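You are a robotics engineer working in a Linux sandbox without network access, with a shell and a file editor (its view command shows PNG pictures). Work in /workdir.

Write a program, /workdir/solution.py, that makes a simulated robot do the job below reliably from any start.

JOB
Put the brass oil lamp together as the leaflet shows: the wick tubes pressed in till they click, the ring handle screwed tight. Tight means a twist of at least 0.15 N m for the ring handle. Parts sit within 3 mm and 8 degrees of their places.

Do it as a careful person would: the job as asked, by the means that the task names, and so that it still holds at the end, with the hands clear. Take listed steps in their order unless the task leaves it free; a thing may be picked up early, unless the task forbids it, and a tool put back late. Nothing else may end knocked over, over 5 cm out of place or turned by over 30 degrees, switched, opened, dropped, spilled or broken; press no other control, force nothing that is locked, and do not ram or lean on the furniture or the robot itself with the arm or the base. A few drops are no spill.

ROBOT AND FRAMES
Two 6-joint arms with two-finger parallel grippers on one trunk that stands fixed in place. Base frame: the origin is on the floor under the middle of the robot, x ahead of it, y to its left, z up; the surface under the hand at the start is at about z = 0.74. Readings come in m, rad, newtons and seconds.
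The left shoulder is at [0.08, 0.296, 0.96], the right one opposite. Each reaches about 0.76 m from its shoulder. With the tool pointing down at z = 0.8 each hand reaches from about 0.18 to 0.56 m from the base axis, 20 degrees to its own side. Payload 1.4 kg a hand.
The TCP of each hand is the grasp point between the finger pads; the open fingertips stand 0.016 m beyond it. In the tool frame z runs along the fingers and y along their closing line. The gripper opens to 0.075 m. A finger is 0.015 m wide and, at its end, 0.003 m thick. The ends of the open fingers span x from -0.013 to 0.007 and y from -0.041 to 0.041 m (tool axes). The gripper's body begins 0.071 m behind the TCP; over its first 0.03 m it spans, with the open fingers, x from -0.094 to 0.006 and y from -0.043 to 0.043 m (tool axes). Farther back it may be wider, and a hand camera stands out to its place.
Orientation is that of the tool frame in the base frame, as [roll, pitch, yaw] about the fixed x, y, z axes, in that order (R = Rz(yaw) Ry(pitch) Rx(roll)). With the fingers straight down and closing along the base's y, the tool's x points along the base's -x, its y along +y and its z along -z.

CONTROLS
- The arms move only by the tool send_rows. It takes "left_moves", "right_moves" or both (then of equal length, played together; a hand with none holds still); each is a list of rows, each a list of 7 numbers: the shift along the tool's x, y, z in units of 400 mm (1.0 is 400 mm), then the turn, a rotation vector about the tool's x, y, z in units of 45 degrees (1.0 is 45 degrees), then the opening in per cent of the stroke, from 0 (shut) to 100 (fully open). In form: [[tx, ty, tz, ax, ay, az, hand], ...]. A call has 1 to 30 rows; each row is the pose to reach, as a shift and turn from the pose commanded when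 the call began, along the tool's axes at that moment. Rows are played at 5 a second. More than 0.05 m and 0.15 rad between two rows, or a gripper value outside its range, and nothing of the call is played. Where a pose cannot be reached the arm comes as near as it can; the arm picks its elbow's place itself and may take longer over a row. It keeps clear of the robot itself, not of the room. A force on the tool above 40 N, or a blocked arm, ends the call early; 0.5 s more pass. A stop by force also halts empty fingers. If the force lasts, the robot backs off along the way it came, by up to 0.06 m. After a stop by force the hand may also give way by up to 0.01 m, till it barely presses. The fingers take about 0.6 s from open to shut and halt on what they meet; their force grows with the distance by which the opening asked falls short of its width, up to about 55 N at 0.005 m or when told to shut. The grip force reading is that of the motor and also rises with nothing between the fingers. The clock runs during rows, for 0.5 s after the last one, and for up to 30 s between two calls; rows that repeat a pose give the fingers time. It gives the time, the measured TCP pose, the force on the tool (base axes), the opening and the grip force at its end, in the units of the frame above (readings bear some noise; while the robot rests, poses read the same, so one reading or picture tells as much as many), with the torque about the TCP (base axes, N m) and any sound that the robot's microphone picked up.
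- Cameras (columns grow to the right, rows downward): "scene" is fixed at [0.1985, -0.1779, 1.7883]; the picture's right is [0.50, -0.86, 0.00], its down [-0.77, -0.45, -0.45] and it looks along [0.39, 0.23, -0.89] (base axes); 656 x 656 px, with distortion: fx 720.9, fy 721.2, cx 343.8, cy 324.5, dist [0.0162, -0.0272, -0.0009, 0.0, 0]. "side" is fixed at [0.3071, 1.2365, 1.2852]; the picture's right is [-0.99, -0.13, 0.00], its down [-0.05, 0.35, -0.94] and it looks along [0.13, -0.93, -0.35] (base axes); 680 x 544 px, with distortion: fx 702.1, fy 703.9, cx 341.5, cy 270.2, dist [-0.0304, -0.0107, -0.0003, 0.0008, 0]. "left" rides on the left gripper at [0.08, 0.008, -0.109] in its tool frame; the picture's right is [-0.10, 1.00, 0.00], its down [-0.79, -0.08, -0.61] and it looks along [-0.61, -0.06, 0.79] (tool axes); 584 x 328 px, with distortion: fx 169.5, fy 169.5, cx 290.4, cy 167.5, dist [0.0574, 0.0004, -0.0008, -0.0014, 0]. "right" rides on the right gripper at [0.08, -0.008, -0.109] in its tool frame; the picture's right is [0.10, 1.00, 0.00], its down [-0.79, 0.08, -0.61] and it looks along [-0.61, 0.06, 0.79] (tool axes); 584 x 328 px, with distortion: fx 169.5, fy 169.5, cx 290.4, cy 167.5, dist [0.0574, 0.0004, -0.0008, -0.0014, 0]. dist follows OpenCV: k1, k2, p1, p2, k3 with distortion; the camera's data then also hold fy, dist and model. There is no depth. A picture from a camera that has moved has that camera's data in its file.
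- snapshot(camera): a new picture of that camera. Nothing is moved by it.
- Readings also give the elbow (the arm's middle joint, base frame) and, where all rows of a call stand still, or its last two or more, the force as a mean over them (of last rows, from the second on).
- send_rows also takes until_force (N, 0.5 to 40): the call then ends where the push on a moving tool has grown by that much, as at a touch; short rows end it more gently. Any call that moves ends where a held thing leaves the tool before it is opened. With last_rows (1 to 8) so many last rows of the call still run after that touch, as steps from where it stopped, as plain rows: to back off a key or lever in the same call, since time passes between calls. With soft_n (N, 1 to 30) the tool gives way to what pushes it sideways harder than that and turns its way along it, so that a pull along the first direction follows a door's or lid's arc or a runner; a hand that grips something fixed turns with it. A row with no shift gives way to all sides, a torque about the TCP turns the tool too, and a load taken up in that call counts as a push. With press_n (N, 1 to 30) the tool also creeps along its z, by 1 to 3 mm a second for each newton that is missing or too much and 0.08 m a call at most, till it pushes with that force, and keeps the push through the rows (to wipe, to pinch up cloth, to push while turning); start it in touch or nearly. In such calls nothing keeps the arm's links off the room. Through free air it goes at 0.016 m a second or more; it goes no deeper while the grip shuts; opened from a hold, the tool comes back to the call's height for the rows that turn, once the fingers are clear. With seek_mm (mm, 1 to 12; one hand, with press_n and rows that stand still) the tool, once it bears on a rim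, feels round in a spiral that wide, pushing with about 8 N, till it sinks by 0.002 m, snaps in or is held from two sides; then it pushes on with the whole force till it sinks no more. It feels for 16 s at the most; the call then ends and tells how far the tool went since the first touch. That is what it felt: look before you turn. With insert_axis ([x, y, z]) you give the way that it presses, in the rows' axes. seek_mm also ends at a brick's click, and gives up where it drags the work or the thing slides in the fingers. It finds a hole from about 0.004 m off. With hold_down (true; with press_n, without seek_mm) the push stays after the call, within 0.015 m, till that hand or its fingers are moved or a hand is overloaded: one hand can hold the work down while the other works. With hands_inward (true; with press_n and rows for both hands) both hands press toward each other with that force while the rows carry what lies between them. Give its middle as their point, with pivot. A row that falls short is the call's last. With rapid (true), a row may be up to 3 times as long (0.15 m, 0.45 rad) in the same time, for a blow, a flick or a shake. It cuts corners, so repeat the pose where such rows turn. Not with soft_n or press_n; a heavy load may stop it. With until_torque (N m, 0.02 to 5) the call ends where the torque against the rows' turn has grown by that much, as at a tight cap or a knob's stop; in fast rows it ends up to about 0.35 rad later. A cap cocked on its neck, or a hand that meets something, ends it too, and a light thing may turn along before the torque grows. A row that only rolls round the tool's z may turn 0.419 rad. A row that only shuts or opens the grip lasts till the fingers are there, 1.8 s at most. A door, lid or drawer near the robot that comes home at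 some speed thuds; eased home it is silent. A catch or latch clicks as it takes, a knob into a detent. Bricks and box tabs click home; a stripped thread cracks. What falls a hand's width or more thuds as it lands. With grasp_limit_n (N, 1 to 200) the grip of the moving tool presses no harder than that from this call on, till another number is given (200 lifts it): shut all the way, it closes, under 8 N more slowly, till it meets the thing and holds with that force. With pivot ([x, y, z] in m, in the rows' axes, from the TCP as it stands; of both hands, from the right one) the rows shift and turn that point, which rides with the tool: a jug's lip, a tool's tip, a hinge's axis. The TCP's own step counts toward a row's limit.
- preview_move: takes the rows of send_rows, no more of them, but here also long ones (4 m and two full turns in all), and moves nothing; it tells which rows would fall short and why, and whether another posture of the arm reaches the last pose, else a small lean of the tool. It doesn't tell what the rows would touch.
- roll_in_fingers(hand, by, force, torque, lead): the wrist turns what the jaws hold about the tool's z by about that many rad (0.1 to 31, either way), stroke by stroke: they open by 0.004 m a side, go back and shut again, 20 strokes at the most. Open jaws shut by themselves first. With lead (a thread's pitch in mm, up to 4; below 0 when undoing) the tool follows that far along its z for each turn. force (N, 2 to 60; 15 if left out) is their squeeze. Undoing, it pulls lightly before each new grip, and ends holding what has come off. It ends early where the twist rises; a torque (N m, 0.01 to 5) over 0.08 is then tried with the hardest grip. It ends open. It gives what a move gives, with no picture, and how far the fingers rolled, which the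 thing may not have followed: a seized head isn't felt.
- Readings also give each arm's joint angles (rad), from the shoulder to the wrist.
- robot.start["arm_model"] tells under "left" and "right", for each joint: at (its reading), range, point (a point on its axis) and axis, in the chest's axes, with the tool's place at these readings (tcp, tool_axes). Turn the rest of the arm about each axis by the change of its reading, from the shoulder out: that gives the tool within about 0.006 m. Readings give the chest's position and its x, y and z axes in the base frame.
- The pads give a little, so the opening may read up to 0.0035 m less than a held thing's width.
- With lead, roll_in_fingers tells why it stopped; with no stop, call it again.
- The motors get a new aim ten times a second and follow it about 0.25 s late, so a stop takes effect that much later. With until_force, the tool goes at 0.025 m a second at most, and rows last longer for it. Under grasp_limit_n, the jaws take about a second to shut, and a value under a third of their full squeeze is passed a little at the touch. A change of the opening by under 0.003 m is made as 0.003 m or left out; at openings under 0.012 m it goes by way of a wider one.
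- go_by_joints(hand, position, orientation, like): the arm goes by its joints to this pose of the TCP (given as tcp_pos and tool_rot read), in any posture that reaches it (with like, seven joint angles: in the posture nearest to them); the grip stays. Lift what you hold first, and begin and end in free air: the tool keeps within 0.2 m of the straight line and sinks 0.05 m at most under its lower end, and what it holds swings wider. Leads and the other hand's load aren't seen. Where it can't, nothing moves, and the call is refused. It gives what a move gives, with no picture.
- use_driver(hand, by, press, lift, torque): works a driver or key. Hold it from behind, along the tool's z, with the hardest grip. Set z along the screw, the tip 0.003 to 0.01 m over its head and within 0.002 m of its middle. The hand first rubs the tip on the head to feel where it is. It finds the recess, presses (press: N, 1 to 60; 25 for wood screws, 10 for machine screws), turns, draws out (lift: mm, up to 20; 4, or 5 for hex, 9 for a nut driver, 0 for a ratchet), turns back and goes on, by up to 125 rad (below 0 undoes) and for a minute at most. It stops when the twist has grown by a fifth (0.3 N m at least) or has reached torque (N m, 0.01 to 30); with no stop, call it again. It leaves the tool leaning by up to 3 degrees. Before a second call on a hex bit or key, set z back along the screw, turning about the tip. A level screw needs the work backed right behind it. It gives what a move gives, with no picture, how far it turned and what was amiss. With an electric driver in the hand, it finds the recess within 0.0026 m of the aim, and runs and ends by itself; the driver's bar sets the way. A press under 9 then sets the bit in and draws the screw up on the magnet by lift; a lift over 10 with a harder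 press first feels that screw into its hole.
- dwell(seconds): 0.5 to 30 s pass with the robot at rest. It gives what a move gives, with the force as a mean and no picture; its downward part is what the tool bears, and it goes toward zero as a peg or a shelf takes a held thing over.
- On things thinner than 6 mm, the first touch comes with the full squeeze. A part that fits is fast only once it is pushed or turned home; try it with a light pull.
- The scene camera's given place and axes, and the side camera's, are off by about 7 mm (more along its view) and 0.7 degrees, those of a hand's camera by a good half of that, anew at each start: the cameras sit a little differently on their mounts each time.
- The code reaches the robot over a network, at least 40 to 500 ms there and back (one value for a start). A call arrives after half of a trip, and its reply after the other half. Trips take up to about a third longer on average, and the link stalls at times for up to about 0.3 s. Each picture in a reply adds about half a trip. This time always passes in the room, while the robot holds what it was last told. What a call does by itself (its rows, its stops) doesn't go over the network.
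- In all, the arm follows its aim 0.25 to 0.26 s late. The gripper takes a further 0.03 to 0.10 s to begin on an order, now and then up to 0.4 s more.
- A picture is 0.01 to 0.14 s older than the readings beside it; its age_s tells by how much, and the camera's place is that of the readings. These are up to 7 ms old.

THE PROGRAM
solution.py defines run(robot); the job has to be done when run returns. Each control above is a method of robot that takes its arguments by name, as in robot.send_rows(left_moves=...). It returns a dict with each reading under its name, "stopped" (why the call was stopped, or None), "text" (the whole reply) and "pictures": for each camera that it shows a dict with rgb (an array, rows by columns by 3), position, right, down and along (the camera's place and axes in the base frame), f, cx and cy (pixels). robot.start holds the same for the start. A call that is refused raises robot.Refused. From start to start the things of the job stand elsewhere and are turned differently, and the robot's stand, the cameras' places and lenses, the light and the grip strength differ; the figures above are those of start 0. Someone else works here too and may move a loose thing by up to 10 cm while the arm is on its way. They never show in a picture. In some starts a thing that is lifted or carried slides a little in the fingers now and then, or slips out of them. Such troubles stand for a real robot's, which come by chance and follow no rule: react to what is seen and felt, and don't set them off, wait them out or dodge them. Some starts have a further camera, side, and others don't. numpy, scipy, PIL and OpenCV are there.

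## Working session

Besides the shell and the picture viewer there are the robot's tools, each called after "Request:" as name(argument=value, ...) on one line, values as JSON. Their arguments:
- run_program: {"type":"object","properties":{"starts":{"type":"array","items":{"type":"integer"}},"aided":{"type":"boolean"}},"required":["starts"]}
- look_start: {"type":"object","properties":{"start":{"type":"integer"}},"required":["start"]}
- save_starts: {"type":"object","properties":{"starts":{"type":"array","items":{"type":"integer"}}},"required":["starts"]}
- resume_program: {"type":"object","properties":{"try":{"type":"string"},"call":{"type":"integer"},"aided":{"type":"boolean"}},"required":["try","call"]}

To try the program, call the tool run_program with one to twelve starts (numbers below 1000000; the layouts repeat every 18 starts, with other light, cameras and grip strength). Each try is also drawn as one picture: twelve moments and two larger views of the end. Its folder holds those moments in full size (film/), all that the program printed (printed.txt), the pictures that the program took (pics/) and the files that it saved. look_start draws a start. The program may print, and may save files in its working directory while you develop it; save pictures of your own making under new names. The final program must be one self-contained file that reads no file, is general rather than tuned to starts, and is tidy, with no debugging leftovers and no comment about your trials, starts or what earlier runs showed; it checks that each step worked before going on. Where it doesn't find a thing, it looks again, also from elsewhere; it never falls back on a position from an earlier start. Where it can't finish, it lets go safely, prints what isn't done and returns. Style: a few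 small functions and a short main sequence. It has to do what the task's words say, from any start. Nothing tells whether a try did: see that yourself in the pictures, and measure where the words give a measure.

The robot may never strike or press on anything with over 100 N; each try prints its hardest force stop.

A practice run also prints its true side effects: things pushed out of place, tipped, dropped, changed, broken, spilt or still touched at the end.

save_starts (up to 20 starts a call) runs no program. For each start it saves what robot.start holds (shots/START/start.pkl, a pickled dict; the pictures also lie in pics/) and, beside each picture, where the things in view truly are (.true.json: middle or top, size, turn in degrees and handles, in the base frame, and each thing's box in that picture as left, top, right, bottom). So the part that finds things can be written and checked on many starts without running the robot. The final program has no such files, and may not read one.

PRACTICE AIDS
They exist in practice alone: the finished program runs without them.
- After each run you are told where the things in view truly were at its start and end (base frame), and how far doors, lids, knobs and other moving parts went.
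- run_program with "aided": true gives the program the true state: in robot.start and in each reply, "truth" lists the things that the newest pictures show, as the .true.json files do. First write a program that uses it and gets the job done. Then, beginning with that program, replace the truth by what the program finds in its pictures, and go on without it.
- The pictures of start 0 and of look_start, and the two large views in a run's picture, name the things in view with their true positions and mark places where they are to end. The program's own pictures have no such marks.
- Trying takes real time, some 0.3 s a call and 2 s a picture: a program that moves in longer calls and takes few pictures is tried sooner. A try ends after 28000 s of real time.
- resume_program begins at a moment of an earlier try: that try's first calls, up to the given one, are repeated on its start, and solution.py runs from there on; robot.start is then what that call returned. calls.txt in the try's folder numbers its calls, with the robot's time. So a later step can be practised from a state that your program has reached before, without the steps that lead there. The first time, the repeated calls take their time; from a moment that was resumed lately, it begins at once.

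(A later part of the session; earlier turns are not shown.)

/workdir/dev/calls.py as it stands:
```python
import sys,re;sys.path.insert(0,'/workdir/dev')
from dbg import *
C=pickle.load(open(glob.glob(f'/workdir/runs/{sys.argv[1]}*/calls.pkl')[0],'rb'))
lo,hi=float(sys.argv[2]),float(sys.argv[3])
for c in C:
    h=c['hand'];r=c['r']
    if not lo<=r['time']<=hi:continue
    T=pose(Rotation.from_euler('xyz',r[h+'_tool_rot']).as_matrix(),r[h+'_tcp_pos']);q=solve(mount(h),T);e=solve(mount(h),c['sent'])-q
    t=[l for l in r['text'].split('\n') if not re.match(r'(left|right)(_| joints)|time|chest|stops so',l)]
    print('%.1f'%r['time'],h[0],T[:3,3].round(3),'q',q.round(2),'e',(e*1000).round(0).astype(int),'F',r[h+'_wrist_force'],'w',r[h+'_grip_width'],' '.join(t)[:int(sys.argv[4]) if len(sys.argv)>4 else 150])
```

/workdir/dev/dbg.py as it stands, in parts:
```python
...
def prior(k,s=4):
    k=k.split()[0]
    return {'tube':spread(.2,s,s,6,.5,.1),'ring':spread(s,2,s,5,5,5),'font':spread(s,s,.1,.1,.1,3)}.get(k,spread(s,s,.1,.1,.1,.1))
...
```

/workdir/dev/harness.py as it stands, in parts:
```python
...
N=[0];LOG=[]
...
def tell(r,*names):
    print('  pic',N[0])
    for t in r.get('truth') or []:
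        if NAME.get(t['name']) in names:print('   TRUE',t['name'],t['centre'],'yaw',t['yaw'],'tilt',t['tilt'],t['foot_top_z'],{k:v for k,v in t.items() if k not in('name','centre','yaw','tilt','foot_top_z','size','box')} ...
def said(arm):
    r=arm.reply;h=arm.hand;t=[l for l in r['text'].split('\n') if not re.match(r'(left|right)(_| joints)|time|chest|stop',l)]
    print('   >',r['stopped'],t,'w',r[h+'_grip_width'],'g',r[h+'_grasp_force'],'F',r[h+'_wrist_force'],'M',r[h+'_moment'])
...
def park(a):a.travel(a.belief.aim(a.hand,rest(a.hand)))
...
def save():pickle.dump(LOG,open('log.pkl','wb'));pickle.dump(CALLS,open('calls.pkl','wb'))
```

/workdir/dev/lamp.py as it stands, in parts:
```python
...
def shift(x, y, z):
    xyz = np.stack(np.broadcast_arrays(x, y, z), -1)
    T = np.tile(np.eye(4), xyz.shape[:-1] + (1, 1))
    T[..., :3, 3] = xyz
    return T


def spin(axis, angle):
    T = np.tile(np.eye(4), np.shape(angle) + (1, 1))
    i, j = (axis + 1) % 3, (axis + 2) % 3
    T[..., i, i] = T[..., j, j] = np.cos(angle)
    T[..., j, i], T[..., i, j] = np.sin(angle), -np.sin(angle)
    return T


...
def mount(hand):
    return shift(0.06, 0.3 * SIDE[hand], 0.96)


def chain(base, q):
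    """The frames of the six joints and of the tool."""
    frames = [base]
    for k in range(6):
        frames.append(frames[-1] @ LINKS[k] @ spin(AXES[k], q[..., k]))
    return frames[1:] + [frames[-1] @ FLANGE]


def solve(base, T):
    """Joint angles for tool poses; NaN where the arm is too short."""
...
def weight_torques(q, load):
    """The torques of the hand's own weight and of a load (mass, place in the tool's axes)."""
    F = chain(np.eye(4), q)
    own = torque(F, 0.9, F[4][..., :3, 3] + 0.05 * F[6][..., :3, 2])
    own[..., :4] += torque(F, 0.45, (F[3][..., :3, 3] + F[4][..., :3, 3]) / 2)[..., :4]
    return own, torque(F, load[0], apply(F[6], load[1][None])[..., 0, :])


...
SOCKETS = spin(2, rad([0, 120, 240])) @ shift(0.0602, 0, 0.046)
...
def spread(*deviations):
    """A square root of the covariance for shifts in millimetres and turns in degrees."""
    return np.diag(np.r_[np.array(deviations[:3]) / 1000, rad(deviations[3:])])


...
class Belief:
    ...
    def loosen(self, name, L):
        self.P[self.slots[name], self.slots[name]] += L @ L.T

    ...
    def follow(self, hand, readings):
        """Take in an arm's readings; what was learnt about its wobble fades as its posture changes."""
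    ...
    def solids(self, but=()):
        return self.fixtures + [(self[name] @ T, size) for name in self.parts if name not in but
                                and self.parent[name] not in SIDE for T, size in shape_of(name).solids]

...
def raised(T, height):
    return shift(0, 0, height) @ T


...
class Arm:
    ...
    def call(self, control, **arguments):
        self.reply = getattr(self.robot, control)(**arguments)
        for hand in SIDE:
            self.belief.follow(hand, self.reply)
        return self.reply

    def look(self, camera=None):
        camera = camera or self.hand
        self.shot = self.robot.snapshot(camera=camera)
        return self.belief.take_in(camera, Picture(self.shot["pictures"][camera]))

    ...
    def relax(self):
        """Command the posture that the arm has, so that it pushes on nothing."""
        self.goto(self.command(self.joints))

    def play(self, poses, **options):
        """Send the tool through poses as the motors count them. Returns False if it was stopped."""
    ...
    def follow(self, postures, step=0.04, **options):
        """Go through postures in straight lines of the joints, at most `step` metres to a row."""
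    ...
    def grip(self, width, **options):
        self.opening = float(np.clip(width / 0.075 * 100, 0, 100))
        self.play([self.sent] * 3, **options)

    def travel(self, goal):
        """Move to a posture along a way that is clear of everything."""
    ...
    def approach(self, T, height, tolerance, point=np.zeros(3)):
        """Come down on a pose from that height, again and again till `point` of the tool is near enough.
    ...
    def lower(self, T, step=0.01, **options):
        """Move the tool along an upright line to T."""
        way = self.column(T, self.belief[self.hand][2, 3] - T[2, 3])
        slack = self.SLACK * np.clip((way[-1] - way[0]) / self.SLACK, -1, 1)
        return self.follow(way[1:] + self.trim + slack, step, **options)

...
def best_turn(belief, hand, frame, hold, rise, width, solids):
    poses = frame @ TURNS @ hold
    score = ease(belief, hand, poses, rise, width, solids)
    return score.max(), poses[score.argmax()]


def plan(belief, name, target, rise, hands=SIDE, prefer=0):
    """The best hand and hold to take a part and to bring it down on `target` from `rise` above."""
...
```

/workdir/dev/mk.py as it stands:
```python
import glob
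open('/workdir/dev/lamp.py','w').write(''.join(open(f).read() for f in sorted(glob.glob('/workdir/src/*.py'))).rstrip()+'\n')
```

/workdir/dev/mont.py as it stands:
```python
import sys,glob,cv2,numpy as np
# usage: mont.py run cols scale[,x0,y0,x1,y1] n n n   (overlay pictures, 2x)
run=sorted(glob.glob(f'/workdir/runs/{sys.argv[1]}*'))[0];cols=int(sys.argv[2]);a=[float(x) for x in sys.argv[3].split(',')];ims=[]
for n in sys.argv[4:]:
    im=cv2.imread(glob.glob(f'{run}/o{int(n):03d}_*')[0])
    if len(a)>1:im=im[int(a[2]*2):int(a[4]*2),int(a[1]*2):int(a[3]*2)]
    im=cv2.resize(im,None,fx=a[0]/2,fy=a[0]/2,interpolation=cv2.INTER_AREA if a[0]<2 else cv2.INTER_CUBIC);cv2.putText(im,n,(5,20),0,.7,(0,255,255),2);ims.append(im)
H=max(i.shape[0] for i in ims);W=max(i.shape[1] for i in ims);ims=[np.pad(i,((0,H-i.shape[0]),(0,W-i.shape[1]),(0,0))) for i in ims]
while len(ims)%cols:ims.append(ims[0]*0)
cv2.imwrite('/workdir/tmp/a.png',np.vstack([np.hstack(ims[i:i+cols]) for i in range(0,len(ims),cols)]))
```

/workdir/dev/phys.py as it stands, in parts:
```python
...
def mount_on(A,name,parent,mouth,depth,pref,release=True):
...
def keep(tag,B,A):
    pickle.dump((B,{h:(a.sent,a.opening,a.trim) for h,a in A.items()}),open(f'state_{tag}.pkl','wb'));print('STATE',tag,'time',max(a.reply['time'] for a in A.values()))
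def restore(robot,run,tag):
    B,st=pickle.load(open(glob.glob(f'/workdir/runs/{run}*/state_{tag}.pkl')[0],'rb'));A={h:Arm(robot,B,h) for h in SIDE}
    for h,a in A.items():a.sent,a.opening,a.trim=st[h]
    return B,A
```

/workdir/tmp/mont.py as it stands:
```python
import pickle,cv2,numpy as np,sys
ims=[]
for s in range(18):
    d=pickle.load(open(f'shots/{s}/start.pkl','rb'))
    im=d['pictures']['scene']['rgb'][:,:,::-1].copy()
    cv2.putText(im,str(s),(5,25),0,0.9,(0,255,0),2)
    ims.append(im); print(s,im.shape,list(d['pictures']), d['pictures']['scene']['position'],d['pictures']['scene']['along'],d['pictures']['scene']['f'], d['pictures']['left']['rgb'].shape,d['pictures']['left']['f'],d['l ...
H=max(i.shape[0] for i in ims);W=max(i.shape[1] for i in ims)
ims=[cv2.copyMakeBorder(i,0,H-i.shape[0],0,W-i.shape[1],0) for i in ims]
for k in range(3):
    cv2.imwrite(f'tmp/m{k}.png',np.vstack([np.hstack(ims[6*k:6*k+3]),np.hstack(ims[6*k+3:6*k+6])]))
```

View /workdir/start0/pics/000_scene.png

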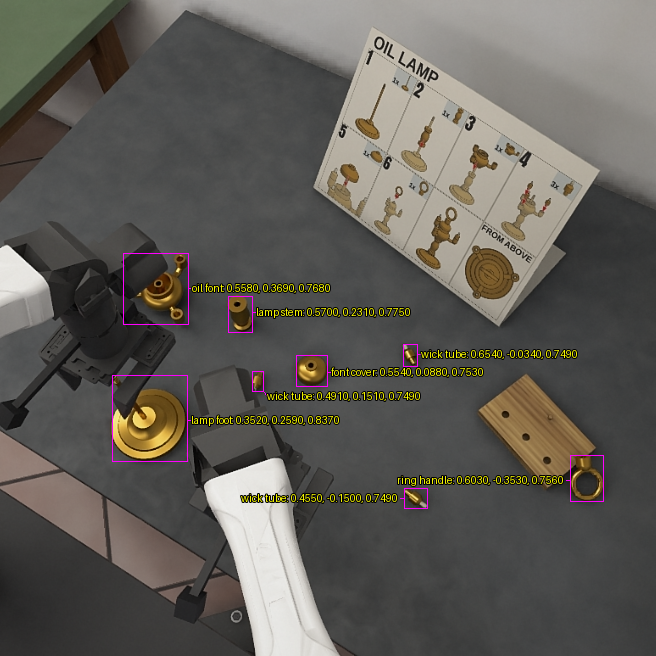

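View /workdir/start0/pics/000_side.png

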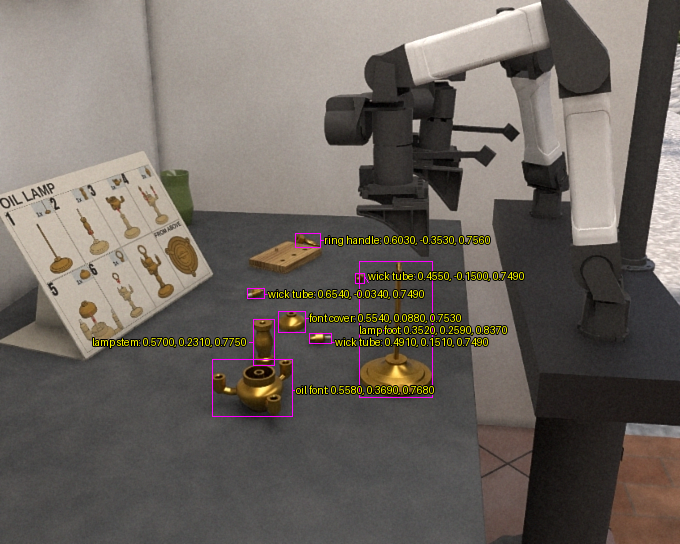

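```bash
cd /workdir && ls runs/016_start23 | head -80; cat runs/016_start23/printed.txt; cat shots/23/pics/*scene.true.json; cat tmp/lay.py
```

```text
calls.pkl
calls.txt
film
film.png
log.pkl
o001_left.jpg
o002_right.jpg
o003_scene.jpg
o004_left.jpg
o005_left.jpg
o006_left.jpg
o007_left.jpg
o008_left.jpg
o009_left.jpg
o010_left.jpg
o011_left.jpg
o012_left.jpg
o013_left.jpg
o014_right.jpg
o015_left.jpg
o016_right.jpg
o017_left.jpg
o018_right.jpg
o019_right.jpg
o020_left.jpg
o021_right.jpg
o022_left.jpg
o023_left.jpg
o024_right.jpg
o025_left.jpg
o026_left.jpg
o027_left.jpg
o028_left.jpg
o029_right.jpg
o030_left.jpg
o031_right.jpg
o032_left.jpg
o033_right.jpg
o034_right.jpg
o035_left.jpg
o036_right.jpg
o037_left.jpg
o038_left.jpg
o039_right.jpg
pics
pics.txt
printed.txt
solution.py
state_font.pkl
   > None [] w 0.0075 g 50.9 F [0.6, 0.1, 4.0] M [0.03, 0.0, -0.01]
  lifted [ 3.4263  1.7184 42.8827] [-0.57, 0.33, -15.28]
  pic 6
   TRUE lamp foot [0.567, 0.067, 0.879] yaw 41.0 tilt 0 [0.782, 0.977] 
 est [0.5678 0.0712 0.7862] [-0.0025 -0.008   1.    ] moved in hand [-1.1  0.7  2.2  0.2  0.3 -0.1]
  pic 9
   TRUE lamp foot [0.334, 0.0, 0.837] yaw -4.0 tilt 0 [0.74, 0.934] 
 local [332.0403  -4.1765 740.5799] [ 0.0032 -0.0197  0.9998]
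===== stem -0.58 left 30
   > None [] w 0.0287 g 51.1 F [1.5, 1.6, 2.3] M [0.1, 0.07, -0.03]
  lifted [ 1.8562  0.0965 54.8134] [0.29, -0.01, -2.37]
  pic 12
   TRUE lamp stem [0.549, 0.251, 0.829] yaw 61.0 tilt 1 [0.794, 0.864] 
 est [0.5489 0.2557 0.7948] [-0.0056 -0.0262  0.9996] moved in hand [ 2.9  1.8  2.2  1.2 -1.9 -0.2]
  off [-0.9996 -1.0232  5.0583]
  off [1.1053 0.0236 4.8534]
   > None [] w 0.027 g 50.9 F [1.4, -0.3, 1.2] M [0.0, 0.07, -0.01]
  pic 19
   TRUE lamp foot [0.334, 0.0, 0.837] yaw -4.0 tilt 0 [0.74, 0.934] 
   TRUE lamp stem [0.334, 0.001, 0.96] yaw 47.0 tilt 3 [0.924, 0.995] 
  off [ 0.3615 -0.4757 -8.5506]
   > None [] w 0.027 g 51.0 F [1.2, 1.4, 3.4] M [0.2, -0.05, 0.01]
  pic 21
   TRUE lamp stem [0.334, 0.0, 0.81] yaw 47.0 tilt 1 [0.775, 0.845] 
  off [   0.601    -1.057  -159.0183]
  pic 23
   TRUE lamp foot [0.334, 0.0, 0.837] yaw -4.0 tilt 0 [0.74, 0.934] 
   TRUE lamp stem [0.333, 0.0, 0.81] yaw 46.0 tilt 0 [0.775, 0.845] 
 local [ 0.0382 -1.0225 35.0396] [-0.0084  0.019   0.9998]
  pic 24
   TRUE lamp foot [0.334, 0.0, 0.837] yaw -4.0 tilt 0 [0.74, 0.934] 
   TRUE lamp stem [0.333, 0.0, 0.81] yaw 46.0 tilt 0 [0.775, 0.845] 
===== font -0.71 left -20
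   > None [] w 0.0455 g 50.5 F [-1.7, 0.6, 5.6] M [0.0, 0.07, -0.03]
  lifted [ 3.3748  0.0613 54.9488] [0.26, 0.22, -3.67]
  pic 27
   TRUE oil font [0.354, 0.277, 0.821] yaw -159.0 tilt 1 [0.792, 0.851] 
 est [0.3584 0.2621 0.7944] [-0.0151  0.0216  0.9997] moved in hand [-1.4  1.6 -2.8  1.2  1.  -1.1]
  off [-0.831  -0.9819  3.3173]
  off [-0.7682 -0.4862  5.6225]
   > None [] w 0.0455 g 50.4 F [2.0, -2.8, -0.8] M [0.03, 0.03, 0.0]
  pic 34
   TRUE lamp foot [0.334, 0.0, 0.837] yaw -4.0 tilt 0 [0.74, 0.934] 
   TRUE oil font [0.348, 0.0, 0.946] yaw 88.0 tilt 0 [0.918, 0.975] 
  off [ -0.8108   0.1249 -14.8926]
   > None [] w 0.0455 g 50.5 F [1.0, -2.3, 6.1] M [0.09, 0.17, -0.03]
  pic 36
   TRUE oil font [0.349, 0.0, 0.873] yaw 88.0 tilt 0 [0.845, 0.902] 
  off [ -0.6401   0.1142 -88.7724]
  pic 38
   TRUE lamp foot [0.334, 0.0, 0.837] yaw -4.0 tilt 0 [0.74, 0.934] 
   TRUE oil font [0.349, 0.0, 0.873] yaw 88.0 tilt 0 [0.845, 0.901] 
 local [ -0.5071   0.8245 105.9679] [ 0.0081 -0.0037  1.    ]
  pic 39
   TRUE lamp foot [0.334, 0.0, 0.837] yaw -4.0 tilt 0 [0.74, 0.934] 
   TRUE oil font [0.349, 0.0, 0.873] yaw 88.0 tilt 0 [0.845, 0.901] 
STATE font time 203.6
{"time_s": 0.0, "things": [{"name": "lamp foot", "centre": [0.563, 0.068, 0.837], "size": [0.114, 0.114, 0.194], "yaw": 41.0, "tilt": 0, "foot_top_z": [0.74, 0.934], "box": [374, 294, 442, 364]}, {"name": "lamp stem", "centre": [0.547, 0.253, 0.775], "size": [0.031, 0.031, 0.07], "yaw": 57.0, "tilt": 0, "foot_top_z": [0.74, 0.81], "box": [312, 247, 330, 279]}, {"name": "oil font", "centre": [0.348, 0.276, 0.768], "size": [0.123, 0.109, 0.056], "yaw": -158.0, "tilt": 0, "foot_top_z": [0.74, 0.796], "box": [198, 320, 274, 384]}, {"name": "font cover", "centre": [0.554, -0.271, 0.753], "size": [0.05, 0.05, 0.025],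 "yaw": -57.0, "tilt": 0, "foot_top_z": [0.74, 0.765], "box": [549, 453, 582, 486]}, {"name": "wick tube", "centre": [0.47, 0.2, 0.749], "size": [0.018, 0.018, 0.038], "yaw": -108.0, "tilt": 90, "foot_top_z": [0.74, 0.758], "box": [307, 309, 321, 330]}, {"name": "wick tube", "centre": [0.39, 0.12, 0.749], "size": [0.018, 0.018, 0.038], "yaw": -34.0, "tilt": 90, "foot_top_z": [0.74, 0.758], "box": [307, 379, 329, 391]}, {"name": "wick tube", "centre": [0.434, 0.054, 0.749], "size": [0.018, 0.018, 0.038], "yaw": 22.0, "tilt": 90, "foot_top_z": [0.74, 0.758], "box": [359, 380, 371, 403]}, {"name": "ring handle", "centre": [0.6, -0.198, 0.755], "size": [0.053, 0.022, 0.066], "yaw": -62.0, "tilt": 83, "foot_top_z": [0.727, 0.783], "box": [537, 396, 558, 437]}, {"name": "parts board", "centre": [0.524, -0.147, 0.753], "size": [0.15, 0.1, 0.026], "yaw": -64.0, "tilt": 0, "foot_top_z": [0.74, 0.766], "box": [442, 390, 546, 474]}]}import sys;sys.path.insert(0,'dev')
from kin import *
im=np.full((3*330,6*330,3),255,np.uint8)
for s in range(18):
    ox,oy=(s%6)*330,(s//6)*330
    P=lambda x,y:(int(ox+165-y*300),int(oy+320-x*330*300/330))
    cv2.rectangle(im,(ox,oy),(ox+329,oy+329),(200,200,200),1);cv2.putText(im,str(s),(ox+5,oy+20),0,.6,(0,0,0),1)
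    for sd in(1,-1):
        for r in(.45,.57):cv2.circle(im[oy:oy+330,ox:ox+330],(int(165-sd*.3*300),int(320-.06*300)),int(r*300),(220,220,220),1)
    for t in all_truth(s):
        x,y=t['centre'][:2];n=t['name'];a=np.radians(t['yaw'])
        if n in('leaflet','parts board'):
            L,Wd=t['size'][:2];c=np.array([[1,1],[1,-1],[-1,-1],[-1,1]])*[L/2,Wd/2]@Rz(a)[:2,:2].T+[x,y]
            cv2.polylines(im,[np.array([P(*k) for k in c])],True,(0,100,160) if n!='leaflet' else (150,150,150),1)
        elif n=='wick tube':
            cv2.arrowedLine(im,P(x-.019*np.cos(a),y-.019*np.sin(a)),P(x+.019*np.cos(a),y+.019*np.sin(a)),(0,0,255),2,tipLength=.3)
        else:
            r={'lamp foot':.057,'lamp stem':.015,'oil font':.06,'font cover':.025,'ring handle':.026}.get(n,.04)
            col={'lamp foot':(0,180,220),'lamp stem':(0,150,0),'oil font':(255,0,0),'font cover':(200,0,200),'ring handle':(0,0,0)}.get(n,(120,120,120))
            cv2.circle(im,P(x,y),int(r*300),col,2)
            if n=='ring handle':
                d=Rz(a)@Rx(np.radians(t['tilt']))@[0,0,1];cv2.line(im,P(x,y),P(x-.04*d[0],y-.04*d[1]),col,3)
cv2.imwrite('tmp/a.png',im)
```

```bash
cd /workdir && python dev/mk.py && cat > solution.py <<'EOF'
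import sys;sys.path.insert(0,'/workdir/dev')
from phys import *
def run(robot):
  try:
    B,A=restore(robot,'016','font')
    A['left'].look('scene')
    opts=[]
    for t in('tube 1','tube 2','tube 3'):
        for k in range(3):
            p=plan(B,t,B['font']@SOCKETS[k]@shift(0,0,-.006),.036,prefer=50)
            print(t,k,p and (round(p[0],2),p[1],p[4]))
            if p:opts.append((p[0],t,k))
    _,t,k=max(opts)
    B.loosen('font',spread(.1,.1,.1,.1,.1,1))
    a,b=mount_on(A,t,'font',SOCKETS[k],.005,50)
    keep('tube',B,A)
  finally: save()
EOF
```

```text
(no output)
```

Request:
resume_program(try="016_start23", call=120, aided=true)

```text
start 23: the program ran to its end; ended at 269 s after 40 calls; force stops 0; side effects: none; picture: runs/017_start23/film.png
truly, at the start (base frame, m): lamp foot middle [0.563, 0.068, 0.837], turned 41.0 degrees; lamp stem middle [0.547, 0.253, 0.775], turned 57.0 degrees; oil font middle [0.348, 0.276, 0.768], turned -158.0 degrees; font cover middle [0.554, -0.271, 0.753], turned -57.0 degrees; wick tube middle [0.47, 0.2, 0.749], turned -108.0 degrees; wick tube middle [0.39, 0.12, 0.749], turned -34.0 degrees; wick tube middle [0.434, 0.054, 0.749], turned 22.0 degrees; ring handle middle [0.6, -0.198, 0.755], turned -62.0 degrees; parts board middle [0.524, -0.147, 0.753], turned -64.0 degrees
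truly, at the end (base frame, m): lamp foot middle [0.334, 0.0, 0.837], turned -4.0 degrees; lamp stem middle [0.333, 0.0, 0.81], turned 46.0 degrees; oil font middle [0.349, -0.001, 0.873], turned 87.0 degrees; font cover middle [0.554, -0.271, 0.753], turned -57.0 degrees; wick tube middle [0.307, 0.053, 0.9], turned 65.0 degrees; wick tube middle [0.39, 0.12, 0.749], turned -34.0 degrees; wick tube middle [0.434, 0.054, 0.749], turned 22.0 degrees; ring handle middle [0.6, -0.198, 0.755], turned -62.0 degrees; parts board middle [0.524, -0.147, 0.753], turned -64.0 degrees
e 2 1 None
tube 2 2 None
tube 3 0 (np.float64(-1.02), 'left', 60)
tube 3 1 (np.float64(-1.02), 'left', 60)
tube 3 2 (np.float64(-1.05), 'left', 60)
===== tube 3 -1.01 left 60
   > None [] w 0.0165 g 51.3 F [-0.2, 1.0, 2.3] M [-0.05, 0.02, -0.01]
  lifted [ 0.2761  1.4008 49.0853] [0.13, 0.1, -1.5]
  pic 4
   TRUE wick tube [0.469, 0.2, 0.797] yaw -19.0 tilt 90 [0.788, 0.807] 
   TRUE wick tube [0.39, 0.12, 0.749] yaw -34.0 tilt 90 [0.74, 0.758] 
   TRUE wick tube [0.434, 0.054, 0.749] yaw 22.0 tilt 90 [0.74, 0.758] 
 est [0.4748 0.2213 0.7987] [-0.3171 -0.9483 -0.0108] moved in hand [-0.1  0.  -1.6 -0.   1.1 -0.3]
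  off [-0.2855 -2.1066  5.806 ]
  off [-0.949   0.3266  4.604 ]
   > None [] w 0.0165 g 51.0 F [-2.2, 2.8, 4.2] M [0.1, 0.0, -0.02]
  pic 11
   TRUE oil font [0.349, -0.001, 0.873] yaw 89.0 tilt 0 [0.845, 0.901] 
   TRUE wick tube [0.305, 0.052, 0.908] yaw 65.0 tilt 2 [0.888, 0.927] 
   TRUE wick tube [0.39, 0.12, 0.749] yaw -34.0 tilt 90 [0.74, 0.758] 
   TRUE wick tube [0.434, 0.054, 0.749] yaw 22.0 tilt 90 [0.74, 0.758] 
  off [-0.5157  0.8828 -1.6229]
  off [0.1587 0.0919 4.5145]
   > None [] w 0.0165 g 50.5 F [0.1, 1.1, 1.6] M [0.05, 0.02, 0.01]
  pic 14
   TRUE oil font [0.349, -0.001, 0.873] yaw 87.0 tilt 0 [0.845, 0.901] 
   TRUE wick tube [0.306, 0.054, 0.901] yaw 65.0 tilt 2 [0.881, 0.92] 
   TRUE wick tube [0.39, 0.12, 0.749] yaw -34.0 tilt 90 [0.74, 0.758] 
   TRUE wick tube [0.434, 0.054, 0.749] yaw 22.0 tilt 90 [0.74, 0.758] 
  off [ 0.6879 -1.3277 -7.9851]
   > None [] w 0.0165 g 51.2 F [-0.6, -0.6, 1.5] M [0.09, 0.02, -0.03]
  pic 16
   TRUE wick tube [0.307, 0.054, 0.9] yaw 65.0 tilt 2 [0.881, 0.919] 
   TRUE wick tube [0.39, 0.12, 0.749] yaw -34.0 tilt 90 [0.74, 0.758] 
   TRUE wick tube [0.434, 0.054, 0.749] yaw 22.0 tilt 90 [0.74, 0.758] 
  off [ 0.2328 -0.9629 -8.6256]
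  pic 18
   TRUE lamp foot [0.334, 0.0, 0.837] yaw -4.0 tilt 0 [0.74, 0.934] 
   TRUE wick tube [0.307, 0.053, 0.9] yaw 65.0 tilt 0 [0.881, 0.919] 
   TRUE wick tube [0.39, 0.12, 0.749] yaw -34.0 tilt 90 [0.74, 0.758] 
   TRUE wick tube [0.434, 0.054, 0.749] yaw 22.0 tilt 90 [0.74, 0.758] 
 local [-29.6616  52.9944  36.6168] [-0.0024  0.011   0.9999]
  pic 19
   TRUE oil font [0.349, -0.001, 0.873] yaw 87.0 tilt 0 [0.845, 0.901] 
   TRUE wick tube [0.307, 0.053, 0.9] yaw 65.0 tilt 0 [0.881, 0.919] 
   TRUE wick tube [0.39, 0.12, 0.749] yaw -34.0 tilt 90 [0.74, 0.758] 
   TRUE wick tube [0.434, 0.054, 0.749] yaw 22.0 tilt 90 [0.74, 0.758] 
STATE tube time 267.6
```

```bash
cd /workdir && cat runs/017_start23/pics.txt; tail -45 runs/017_start23/calls.txt | cut -c1-200; python dev/mont.py 017 2 1.4 3 4 10 11 16 19
```

```text
 pic 1 scene foot:128/0.99/0.6 font:77/0.78/1.2 ring:122/0.38/1.0 cover:65/0.92/0.5 t2:42/0.64/0.1 t1:41/0.85/0.5 t3:38/0.82/0.2
 pic 2 left left:196/0.97/0.7 t3:57/0.67/2.2
   miss [-1.2 -0.4  0. ] [ 2.  3. -6.  2. -1. -7.]
 pic 3 left left:196/0.96/0.7 t1:68/0.82/1.7 t3:55/0.87/0.5
 pic 4 left t3:29/0.69/0.6
 pic 5 left foot:39/0.92/1.9 font:166/0.60/0.8 ring:61/0.54/1.8 cover:47/0.81/0.8
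 pic 6 right right:84/0.98/0.3 foot:179/0.92/0.8 font:301/0.67/1.9 stem:72/0.94/1.1 t3:72/0.49/2.6 t2:47/0.72/0.9 cover:29/0.55/0.7
   miss [ 0.6  0.2 -0.8] [  0.  -1.  -6.   5.   2. -10.]
 pic 7 left foot:51/0.94/3.0 font:181/0.64/1.4 ring:65/0.60/1.7 cover:53/0.77/1.0
 pic 8 right right:84/0.98/0.3 foot:178/0.90/0.7 font:287/0.67/0.9 stem:76/0.92/0.7 t3:56/0.64/1.9 t2:47/0.79/0.7 cover:29/0.66/0.5
   miss [-0.4 -0.7 -0.5] [ 3. -3. -5.  6.  1. -8.]
 pic 9 left foot:50/0.96/1.5 font:184/0.65/1.1 ring:64/0.55/1.3 cover:55/0.76/0.9
 pic 10 right right:84/0.98/0.3 foot:179/0.89/0.5 font:272/0.64/0.9 stem:75/0.93/0.5 t3:31/0.61/0.5 t2:47/0.77/0.3 cover:30/0.63/0.3
 pic 11 right right:84/0.98/0.3 foot:180/0.91/0.3 font:269/0.45/1.6 stem:77/0.94/0.4 t3:19/0.58/2.7 t2:47/0.79/0.4 cover:29/0.69/0.4
   miss [-0.5 -0.4 -0.4] [  4.  -2.  -7.   9.   0. -11.]
 pic 12 left foot:53/0.92/1.9 font:192/0.52/1.5 ring:67/0.64/1.5 cover:51/0.76/0.7
 pic 13 right right:84/0.98/0.3 foot:179/0.91/0.7 font:272/0.46/1.9 stem:74/0.95/0.8 t3:43/0.58/1.0 t2:47/0.74/0.5 cover:29/0.66/0.6
 pic 14 right right:84/0.98/0.3 foot:179/0.91/0.9 font:264/0.57/1.5 stem:74/0.95/0.8 t3:16/0.38/1.0 t2:47/0.70/0.4 cover:30/0.60/0.5
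 pic 15 left foot:62/0.95/2.1 font:212/0.62/1.2 ring:68/0.65/2.3 cover:54/0.70/1.3
 pic 16 right right:84/0.98/0.3 foot:180/0.90/0.4 font:261/0.59/0.7 stem:75/0.96/0.5 t3:14/0.36/1.9 t2:48/0.79/0.5 cover:30/0.67/0.5
 pic 17 left left:134/0.83/0.9 foot:72/0.96/1.0 font:213/0.58/1.0 t3:16/1.00/0.5 ring:70/0.67/0.7 cover:53/0.75/0.3
 pic 18 left left:135/0.81/0.8 foot:59/0.93/1.3 font:163/0.58/0.9 ring:63/0.57/0.7 cover:47/0.81/0.4
 pic 19 right right:84/0.98/0.2 foot:181/0.91/0.2 font:266/0.58/1.2 stem:76/0.93/0.5 t3:51/0.45/1.3 t2:47/0.74/0.3 cover:28/0.64/0.4
116 194.2 s send_rows
117 194.6 s snapshot
118 195.4 s snapshot
119 199.7 s send_rows
120 203.6 s send_rows
121 203.9 s snapshot
122 210.0 s send_rows
123 211.6 s send_rows
124 215.3 s send_rows
125 215.7 s snapshot
126 218.4 s send_rows
127 218.7 s snapshot
128 220.8 s send_rows
129 223.8 s send_rows
130 225.2 s dwell
131 225.6 s snapshot
132 230.4 s send_rows
133 230.8 s snapshot
134 237.7 s send_rows
135 238.0 s snapshot
136 240.7 s send_rows
137 241.0 s snapshot
138 241.9 s snapshot
139 244.7 s send_rows
140 245.0 s snapshot
141 245.9 s snapshot
142 248.1 s send_rows
143 248.5 s snapshot
144 250.9 s send_rows
145 253.1 s send_rows
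146 253.5 s snapshot
147 254.4 s snapshot
148 256.7 s send_rows
149 257.0 s snapshot
150 258.6 s send_rows
151 259.0 s snapshot
152 259.9 s snapshot
153 261.5 s go_by_joints
154 262.5 s go_by_joints
155 263.6 s go_by_joints
156 265.3 s send_rows
157 265.6 s snapshot
158 267.6 s send_rows
159 268.0 s snapshot
160 268.8 s snapshot
```

View /workdir/tmp/a.png

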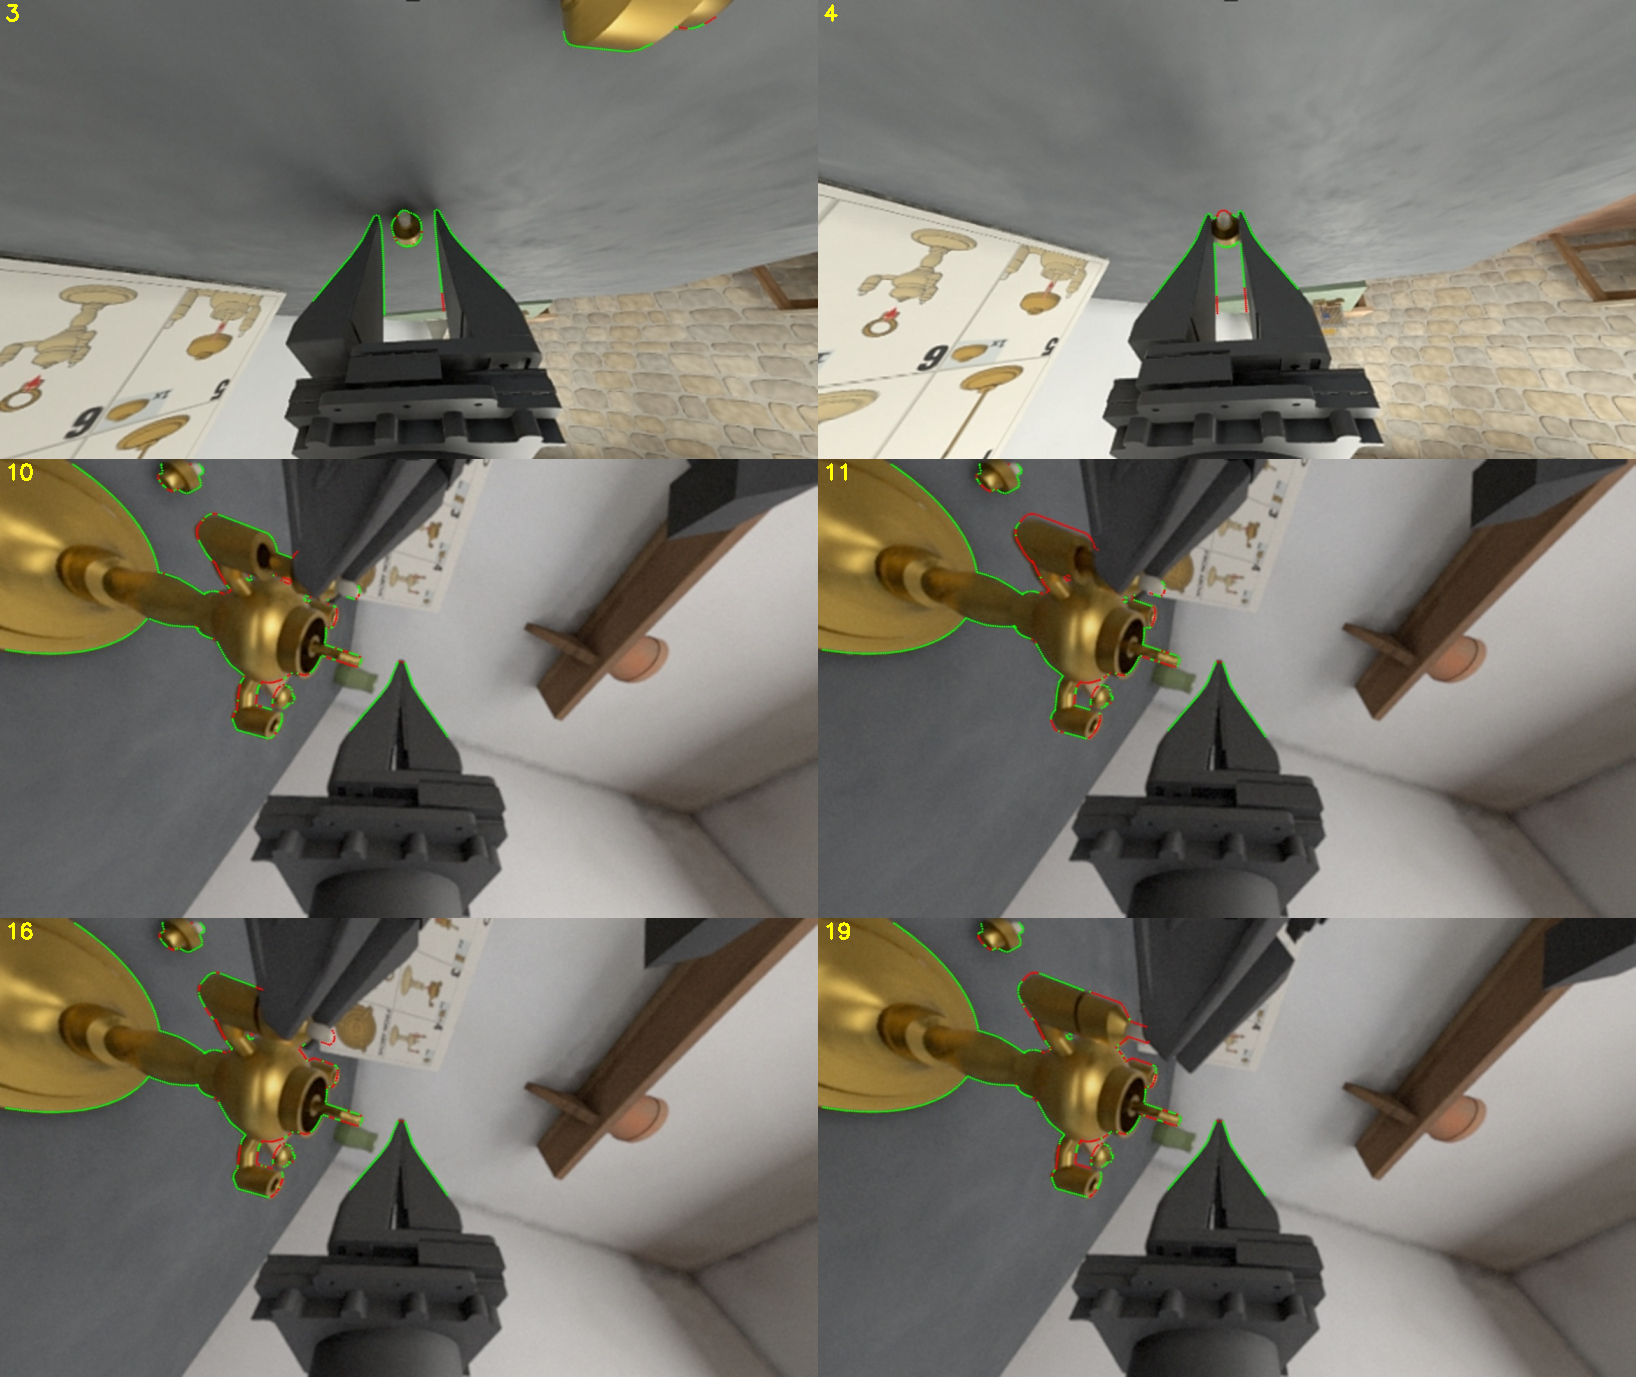

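```bash
cd /workdir && cat > solution.py <<'EOF'
import sys;sys.path.insert(0,'/workdir/dev')
from phys import *
def run(robot):
  try:
    B,A=restore(robot,'017','tube');a,b=A['left'],A['right']
    hold=shift(0,0,.038)@spin(1,rad(-10))@DOWN@shift(0,0,-.016)
    a.grip(0)
    sc,T=best_turn(B,'left',B['tube 3'],hold,.04,0,B.solids(['tube 3']));print(sc,T)
    a.travel(B.aim('left',raised(T,.04)));a.look()
    a.approach(raised(T,.005),.025,.001);a.look();b.look()
    a.lower(raised(T,-.002),.004);said(a);b.look()
    q=a.joints+0;base=solve(mount('left'),a.sent)
    for F in(3,6,9,12,15,18,21,24,27,30):
        dq=weight_torques(q,(F/9.81,np.array([0,0,.016])))[1]/a.STIFFNESS
        a.play([chain(mount('left'),base+dq)[6]]*3);print(F,(B['left'][:3,3]-T[:3,3])*1000);said(a)
        if 'lick' in a.reply['text']:print(a.reply['text']);break
    b.look();tell(b.shot,'tube','font')
    a.follow([base],.01);a.lower(raised(T,.04));b.look();tell(b.shot,'tube','font');a.look()
    keep('click',B,A)
  finally: save()
EOF
```

```text
(no output)
```

Request:
resume_program(try="017_start23", call=160, aided=true)

```text
start 23: the program crashed; ended at 306 s after 23 calls; force stops 0; side effects: none; picture: runs/018_start23/film.png
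truly, at the start (base frame, m): lamp foot middle [0.563, 0.068, 0.837], turned 41.0 degrees; lamp stem middle [0.547, 0.253, 0.775], turned 57.0 degrees; oil font middle [0.348, 0.276, 0.768], turned -158.0 degrees; font cover middle [0.554, -0.271, 0.753], turned -57.0 degrees; wick tube middle [0.47, 0.2, 0.749], turned -108.0 degrees; wick tube middle [0.39, 0.12, 0.749], turned -34.0 degrees; wick tube middle [0.434, 0.054, 0.749], turned 22.0 degrees; ring handle middle [0.6, -0.198, 0.755], turned -62.0 degrees; parts board middle [0.524, -0.147, 0.753], turned -64.0 degrees
truly, at the end (base frame, m): lamp foot middle [0.334, 0.0, 0.837], turned -4.0 degrees; lamp stem middle [0.333, 0.0, 0.81], turned 47.0 degrees; oil font middle [0.349, -0.001, 0.873], turned 88.0 degrees; font cover middle [0.554, -0.271, 0.753], turned -57.0 degrees; wick tube middle [0.306, 0.053, 0.899], turned 65.0 degrees; wick tube middle [0.39, 0.12, 0.749], turned -34.0 degrees; wick tube middle [0.434, 0.054, 0.749], turned 22.0 degrees; ring handle middle [0.6, -0.198, 0.755], turned -62.0 degrees; parts board middle [0.524, -0.147, 0.753], turned -64.0 degrees
73  1.6827 -0.4798]
   > None [] w 0.0 g 39.3 F [-0.9, 1.3, 9.8] M [0.05, -0.03, 0.0]
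12 [-1.536   1.7785 -0.9685]
   > None [] w 0.0 g 39.0 F [0.0, -1.3, 13.6] M [0.02, 0.02, -0.01]
15 [-1.6465  1.8792 -2.2337]
   > None ['heard: snap'] w 0.0 g 39.1 F [-0.1, -0.1, 15.8] M [0.02, 0.03, 0.0]
18 [-2.1296  1.658  -2.611 ]
   > None [] w 0.0 g 39.3 F [-1.2, 0.7, 18.6] M [0.02, 0.01, -0.03]
21 [-2.3906  1.4469 -2.776 ]
   > None [] w 0.0 g 39.6 F [-0.6, 0.3, 20.3] M [0.05, 0.04, -0.01]
24 [-3.6015  2.6137 -4.6224]
   > None [] w 0.0 g 39.4 F [-0.1, 0.5, 23.5] M [0.01, 0.01, 0.0]
27 [-4.3512  2.2199 -6.0091]
   > None [] w 0.0 g 39.2 F [1.8, -1.1, 26.7] M [0.05, 0.04, -0.03]
30 [-4.9185  2.2842 -8.2948]
   > None [] w 0.0 g 39.2 F [-0.1, 0.2, 27.1] M [-0.08, -0.03, -0.06]
  pic 5
   TRUE oil font [0.349, -0.001, 0.873] yaw 87.0 tilt 1 [0.843, 0.904] 
   TRUE wick tube [0.306, 0.054, 0.898] yaw 65.0 tilt 2 [0.878, 0.917] 
   TRUE wick tube [0.39, 0.12, 0.749] yaw -34.0 tilt 90 [0.74, 0.758] 
   TRUE wick tube [0.434, 0.054, 0.749] yaw 22.0 tilt 90 [0.74, 0.758] 
  pic 6
   TRUE oil font [0.349, -0.001, 0.873] yaw 88.0 tilt 0 [0.845, 0.901] 
   TRUE wick tube [0.306, 0.053, 0.899] yaw 65.0 tilt 0 [0.88, 0.918] 
   TRUE wick tube [0.39, 0.12, 0.749] yaw -34.0 tilt 90 [0.74, 0.758] 
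   TRUE wick tube [0.434, 0.054, 0.749] yaw 22.0 tilt 90 [0.74, 0.758] 
Traceback (most recent call last):
  File "solution.py", line 19, in run
    keep('click',B,A)
    ~~~~^^^^^^^^^^^^^
  File "/workdir/dev/phys.py", line 57, in keep
    pickle.dump((B,{h:(a.sent,a.opening,a.trim) for h,a in A.items()}),open(f'state_{tag}.pkl','wb'));print('STATE',tag,'time',max(a.reply['time'] for a in A.values()))
                                                                                                                               ~~~^^^^^^^^^^^^^^^^^^^^^^^^^^^^^^^^^^^^^
  File "/workdir/dev/phys.py", line 57, in <genexpr>
    pickle.dump((B,{h:(a.sent,a.opening,a.trim) for h,a in A.items()}),open(f'state_{tag}.pkl','wb'));print('STATE',tag,'time',max(a.reply['time'] for a in A.values()))
                                                                                                                                   ^^^^^^^
AttributeError: 'Arm' object has no attribute 'reply'
```

```bash
cd /workdir
sed -i "s/max(a.reply\['time'\] for a in A.values())/max(a.reply['time'] for a in A.values() if hasattr(a,'reply'))/" dev/phys.py
tail -1 runs/018_start23/calls.txt
cat > solution.py <<'EOF'
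import sys;sys.path.insert(0,'/workdir/dev')
from phys import *
def run(robot):
  try:
    B,A=restore(robot,'018','click');a,b=A['left'],A['right']
    mount_on(A,'cover','foot',shift(0,0,.194),.033,0)
    for a in A.values():park(a)
    keep('cover',B,A)
  finally: save()
EOF
```

```text
183 305.7 s snapshot
```

Request:
resume_program(try="018_start23", call=183, aided=true)

```text
start 23: the program crashed; ended at 417 s after 55 calls; force stops 0; side effects: none; picture: runs/019_start23/film.png
truly, at the start (base frame, m): lamp foot middle [0.563, 0.068, 0.837], turned 41.0 degrees; lamp stem middle [0.547, 0.253, 0.775], turned 57.0 degrees; oil font middle [0.348, 0.276, 0.768], turned -158.0 degrees; font cover middle [0.554, -0.271, 0.753], turned -57.0 degrees; wick tube middle [0.47, 0.2, 0.749], turned -108.0 degrees; wick tube middle [0.39, 0.12, 0.749], turned -34.0 degrees; wick tube middle [0.434, 0.054, 0.749], turned 22.0 degrees; ring handle middle [0.6, -0.198, 0.755], turned -62.0 degrees; parts board middle [0.524, -0.147, 0.753], turned -64.0 degrees
truly, at the end (base frame, m): lamp foot middle [0.334, 0.0, 0.837], turned -4.0 degrees; lamp stem middle [0.333, 0.0, 0.81], turned 47.0 degrees; oil font middle [0.349, -0.001, 0.873], turned 88.0 degrees; font cover middle [0.649, -0.298, 0.753], turned -67.0 degrees; wick tube middle [0.306, 0.053, 0.899], turned 65.0 degrees; wick tube middle [0.39, 0.12, 0.749], turned -34.0 degrees; wick tube middle [0.434, 0.054, 0.749], turned 22.0 degrees; ring handle middle [0.6, -0.198, 0.755], turned -62.0 degrees; parts board middle [0.524, -0.147, 0.753], turned -64.0 degrees
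===== cover -0.97 right -20
   > None [] w 0.0 g 39.5 F [-2.0, -1.0, 11.0] M [-0.03, 0.05, -0.01]
  lifted [ 0.6002 -1.0669 26.495 ] [-0.36, 0.18, -1.42]
  pic 3
   TRUE font cover [0.649, -0.298, 0.753] yaw -67.0 tilt 0 [0.74, 0.765] 
 est [ 0.5571 -0.2771  0.7663] [0.0019 0.0029 1.    ] moved in hand [-3.6 -6.3 -5.7 -1.4  0.8  0.1]
  off [ 0.1982 -0.8196  2.6545]
   > None [] w 0.0 g 39.5 F [1.5, 1.7, 7.8] M [-0.06, 0.06, -0.01]
  pic 8
   TRUE lamp foot [0.334, 0.0, 0.837] yaw -4.0 tilt 0 [0.74, 0.934] 
   TRUE font cover [0.649, -0.298, 0.753] yaw -67.0 tilt 0 [0.74, 0.765] 
  off [ 0.6465  0.781  -0.3874]
  off [-0.0714  1.1403  5.5506]
   > None [] w 0.0 g 39.5 F [0.5, 2.1, 8.9] M [-0.01, 0.05, -0.01]
  pic 11
   TRUE lamp foot [0.334, 0.0, 0.837] yaw -4.0 tilt 0 [0.74, 0.934] 
   TRUE font cover [0.649, -0.298, 0.753] yaw -67.0 tilt 0 [0.74, 0.765] 
  off [ 0.8983  0.7384 -0.4271]
  off [-0.1273 -0.66    4.8392]
   > None [] w 0.0 g 39.1 F [0.4, 0.3, 9.1] M [-0.05, 0.04, 0.0]
  pic 14
   TRUE lamp foot [0.334, 0.0, 0.837] yaw -4.0 tilt 0 [0.74, 0.934] 
   TRUE font cover [0.649, -0.298, 0.753] yaw -67.0 tilt 0 [0.74, 0.765] 
  off [ 1.3813 -0.2378 -0.6066]
  off [0.1405 1.167  5.0141]
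   > None [] w 0.0 g 38.7 F [0.7, 1.0, 8.9] M [-0.02, -0.02, 0.0]
  pic 17
   TRUE lamp foot [0.334, 0.0, 0.837] yaw -4.0 tilt 0 [0.74, 0.934] 
   TRUE font cover [0.649, -0.298, 0.753] yaw -67.0 tilt 0 [0.74, 0.765] 
  off [ 1.0877  0.624  -0.4267]
  off [0.1872 0.9767 5.3203]
   > None [] w 0.0 g 39.3 F [1.2, 0.9, 9.0] M [-0.03, 0.05, -0.04]
  pic 20
   TRUE lamp foot [0.334, 0.0, 0.837] yaw -4.0 tilt 0 [0.74, 0.934] 
   TRUE font cover [0.649, -0.298, 0.753] yaw -67.0 tilt 0 [0.74, 0.765] 
  off [ 0.6512  1.0883 -0.5369]
Traceback (most recent call last):
  File "solution.py", line 6, in run
    mount_on(A,'cover','foot',shift(0,0,.194),.033,0)
    ~~~~~~~~^^^^^^^^^^^^^^^^^^^^^^^^^^^^^^^^^^^^^^^^^
  File "/workdir/dev/phys.py", line 44, in mount_on
    else:raise Trouble('no')
         ^^^^^^^^^^^^^^^^^^^
lamp.Trouble: no
```

```bash
cd /workdir && tail -1 runs/019_start23/calls.txt; python dev/calls.py 019 300 345 | cut -c1-200
cat > solution.py <<'EOF'
import sys;sys.path.insert(0,'/workdir/dev')
from phys import *
def run(robot):
  try:
    B,A=restore(robot,'018','click');a,b=A['left'],A['right']
    a.call('dwell',seconds=.5)
    for a in A.values():a.relax();a.trim*=0
    a.lower(raised(B['right'],.04))
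    B.put('cover',shift(.649,-.298,TABLE),prior('cover',2))
    mount_on(A,'cover','foot',shift(0,0,.194),.033,0)
    for a in A.values():park(a)
    keep('cover',B,A)
  finally: save()
EOF
```

```text
238 417.0 s send_rows
309.4 l [0.244 0.446 0.996] q [ 0.61 -0.01  1.77  1.35  0.04 -0.18] e [  3 -15   4  11   0  -3] F [3.3, 1.2, 1.5] w 0.0 
315.9 r [ 0.25  -0.429  0.997] q [-0.57  0.06  1.71  1.44 -0.    0.11] e [-7  7  5  1  7  9] F [0.5, 0.6, 0.1] w 0.0 
319.6 r [ 0.552 -0.272  0.799] q [0.06 0.92 1.21 0.74 0.01 0.03] e [  4   3   4 -13   3  -4] F [-6.9, -0.2, 0.5] w 0.0719 
322.8 r [ 0.554 -0.268  0.753] q [0.06 0.99 1.26 0.61 0.01 0.02] e [  2  22  16 -26   0  -4] F [1.0, 0.6, 4.5] w 0.0719 
325.5 r [ 0.554 -0.269  0.753] q [0.06 0.99 1.27 0.59 0.02 0.03] e [  4  38   8 -24  -3  -7] F [-2.3, 0.4, 5.7] w 0.0719 
328.2 r [ 0.555 -0.268  0.753] q [0.06 1.   1.25 0.6  0.01 0.02] e [  2  42  21 -40   0  -6] F [-4.1, -0.3, 8.5] w 0.0719 
330.9 r [ 0.553 -0.269  0.753] q [0.06 0.99 1.26 0.6  0.01 0.02] e [  1  53  21 -54   6   0] F [-2.4, -0.1, 9.2] w 0.0719 
333.5 r [ 0.554 -0.269  0.753] q [0.06 1.   1.26 0.6  0.01 0.03] e [  0  60  28 -65  11  -4] F [-0.4, 0.3, 12.3] w 0.0719 
336.2 r [ 0.56  -0.269  0.752] q [0.06 0.99 1.26 0.57 0.01 0.03] e [  0  61  22 -34  13  -1] F [-2.0, -1.0, 11.0] w 0.0 
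338.7 r [ 0.561 -0.27   0.779] q [0.06 0.95 1.23 0.64 0.01 0.03] e [ -3 -10 -20  12  14   2] F [-1.6, 0.5, -1.7] w 0.0 
```

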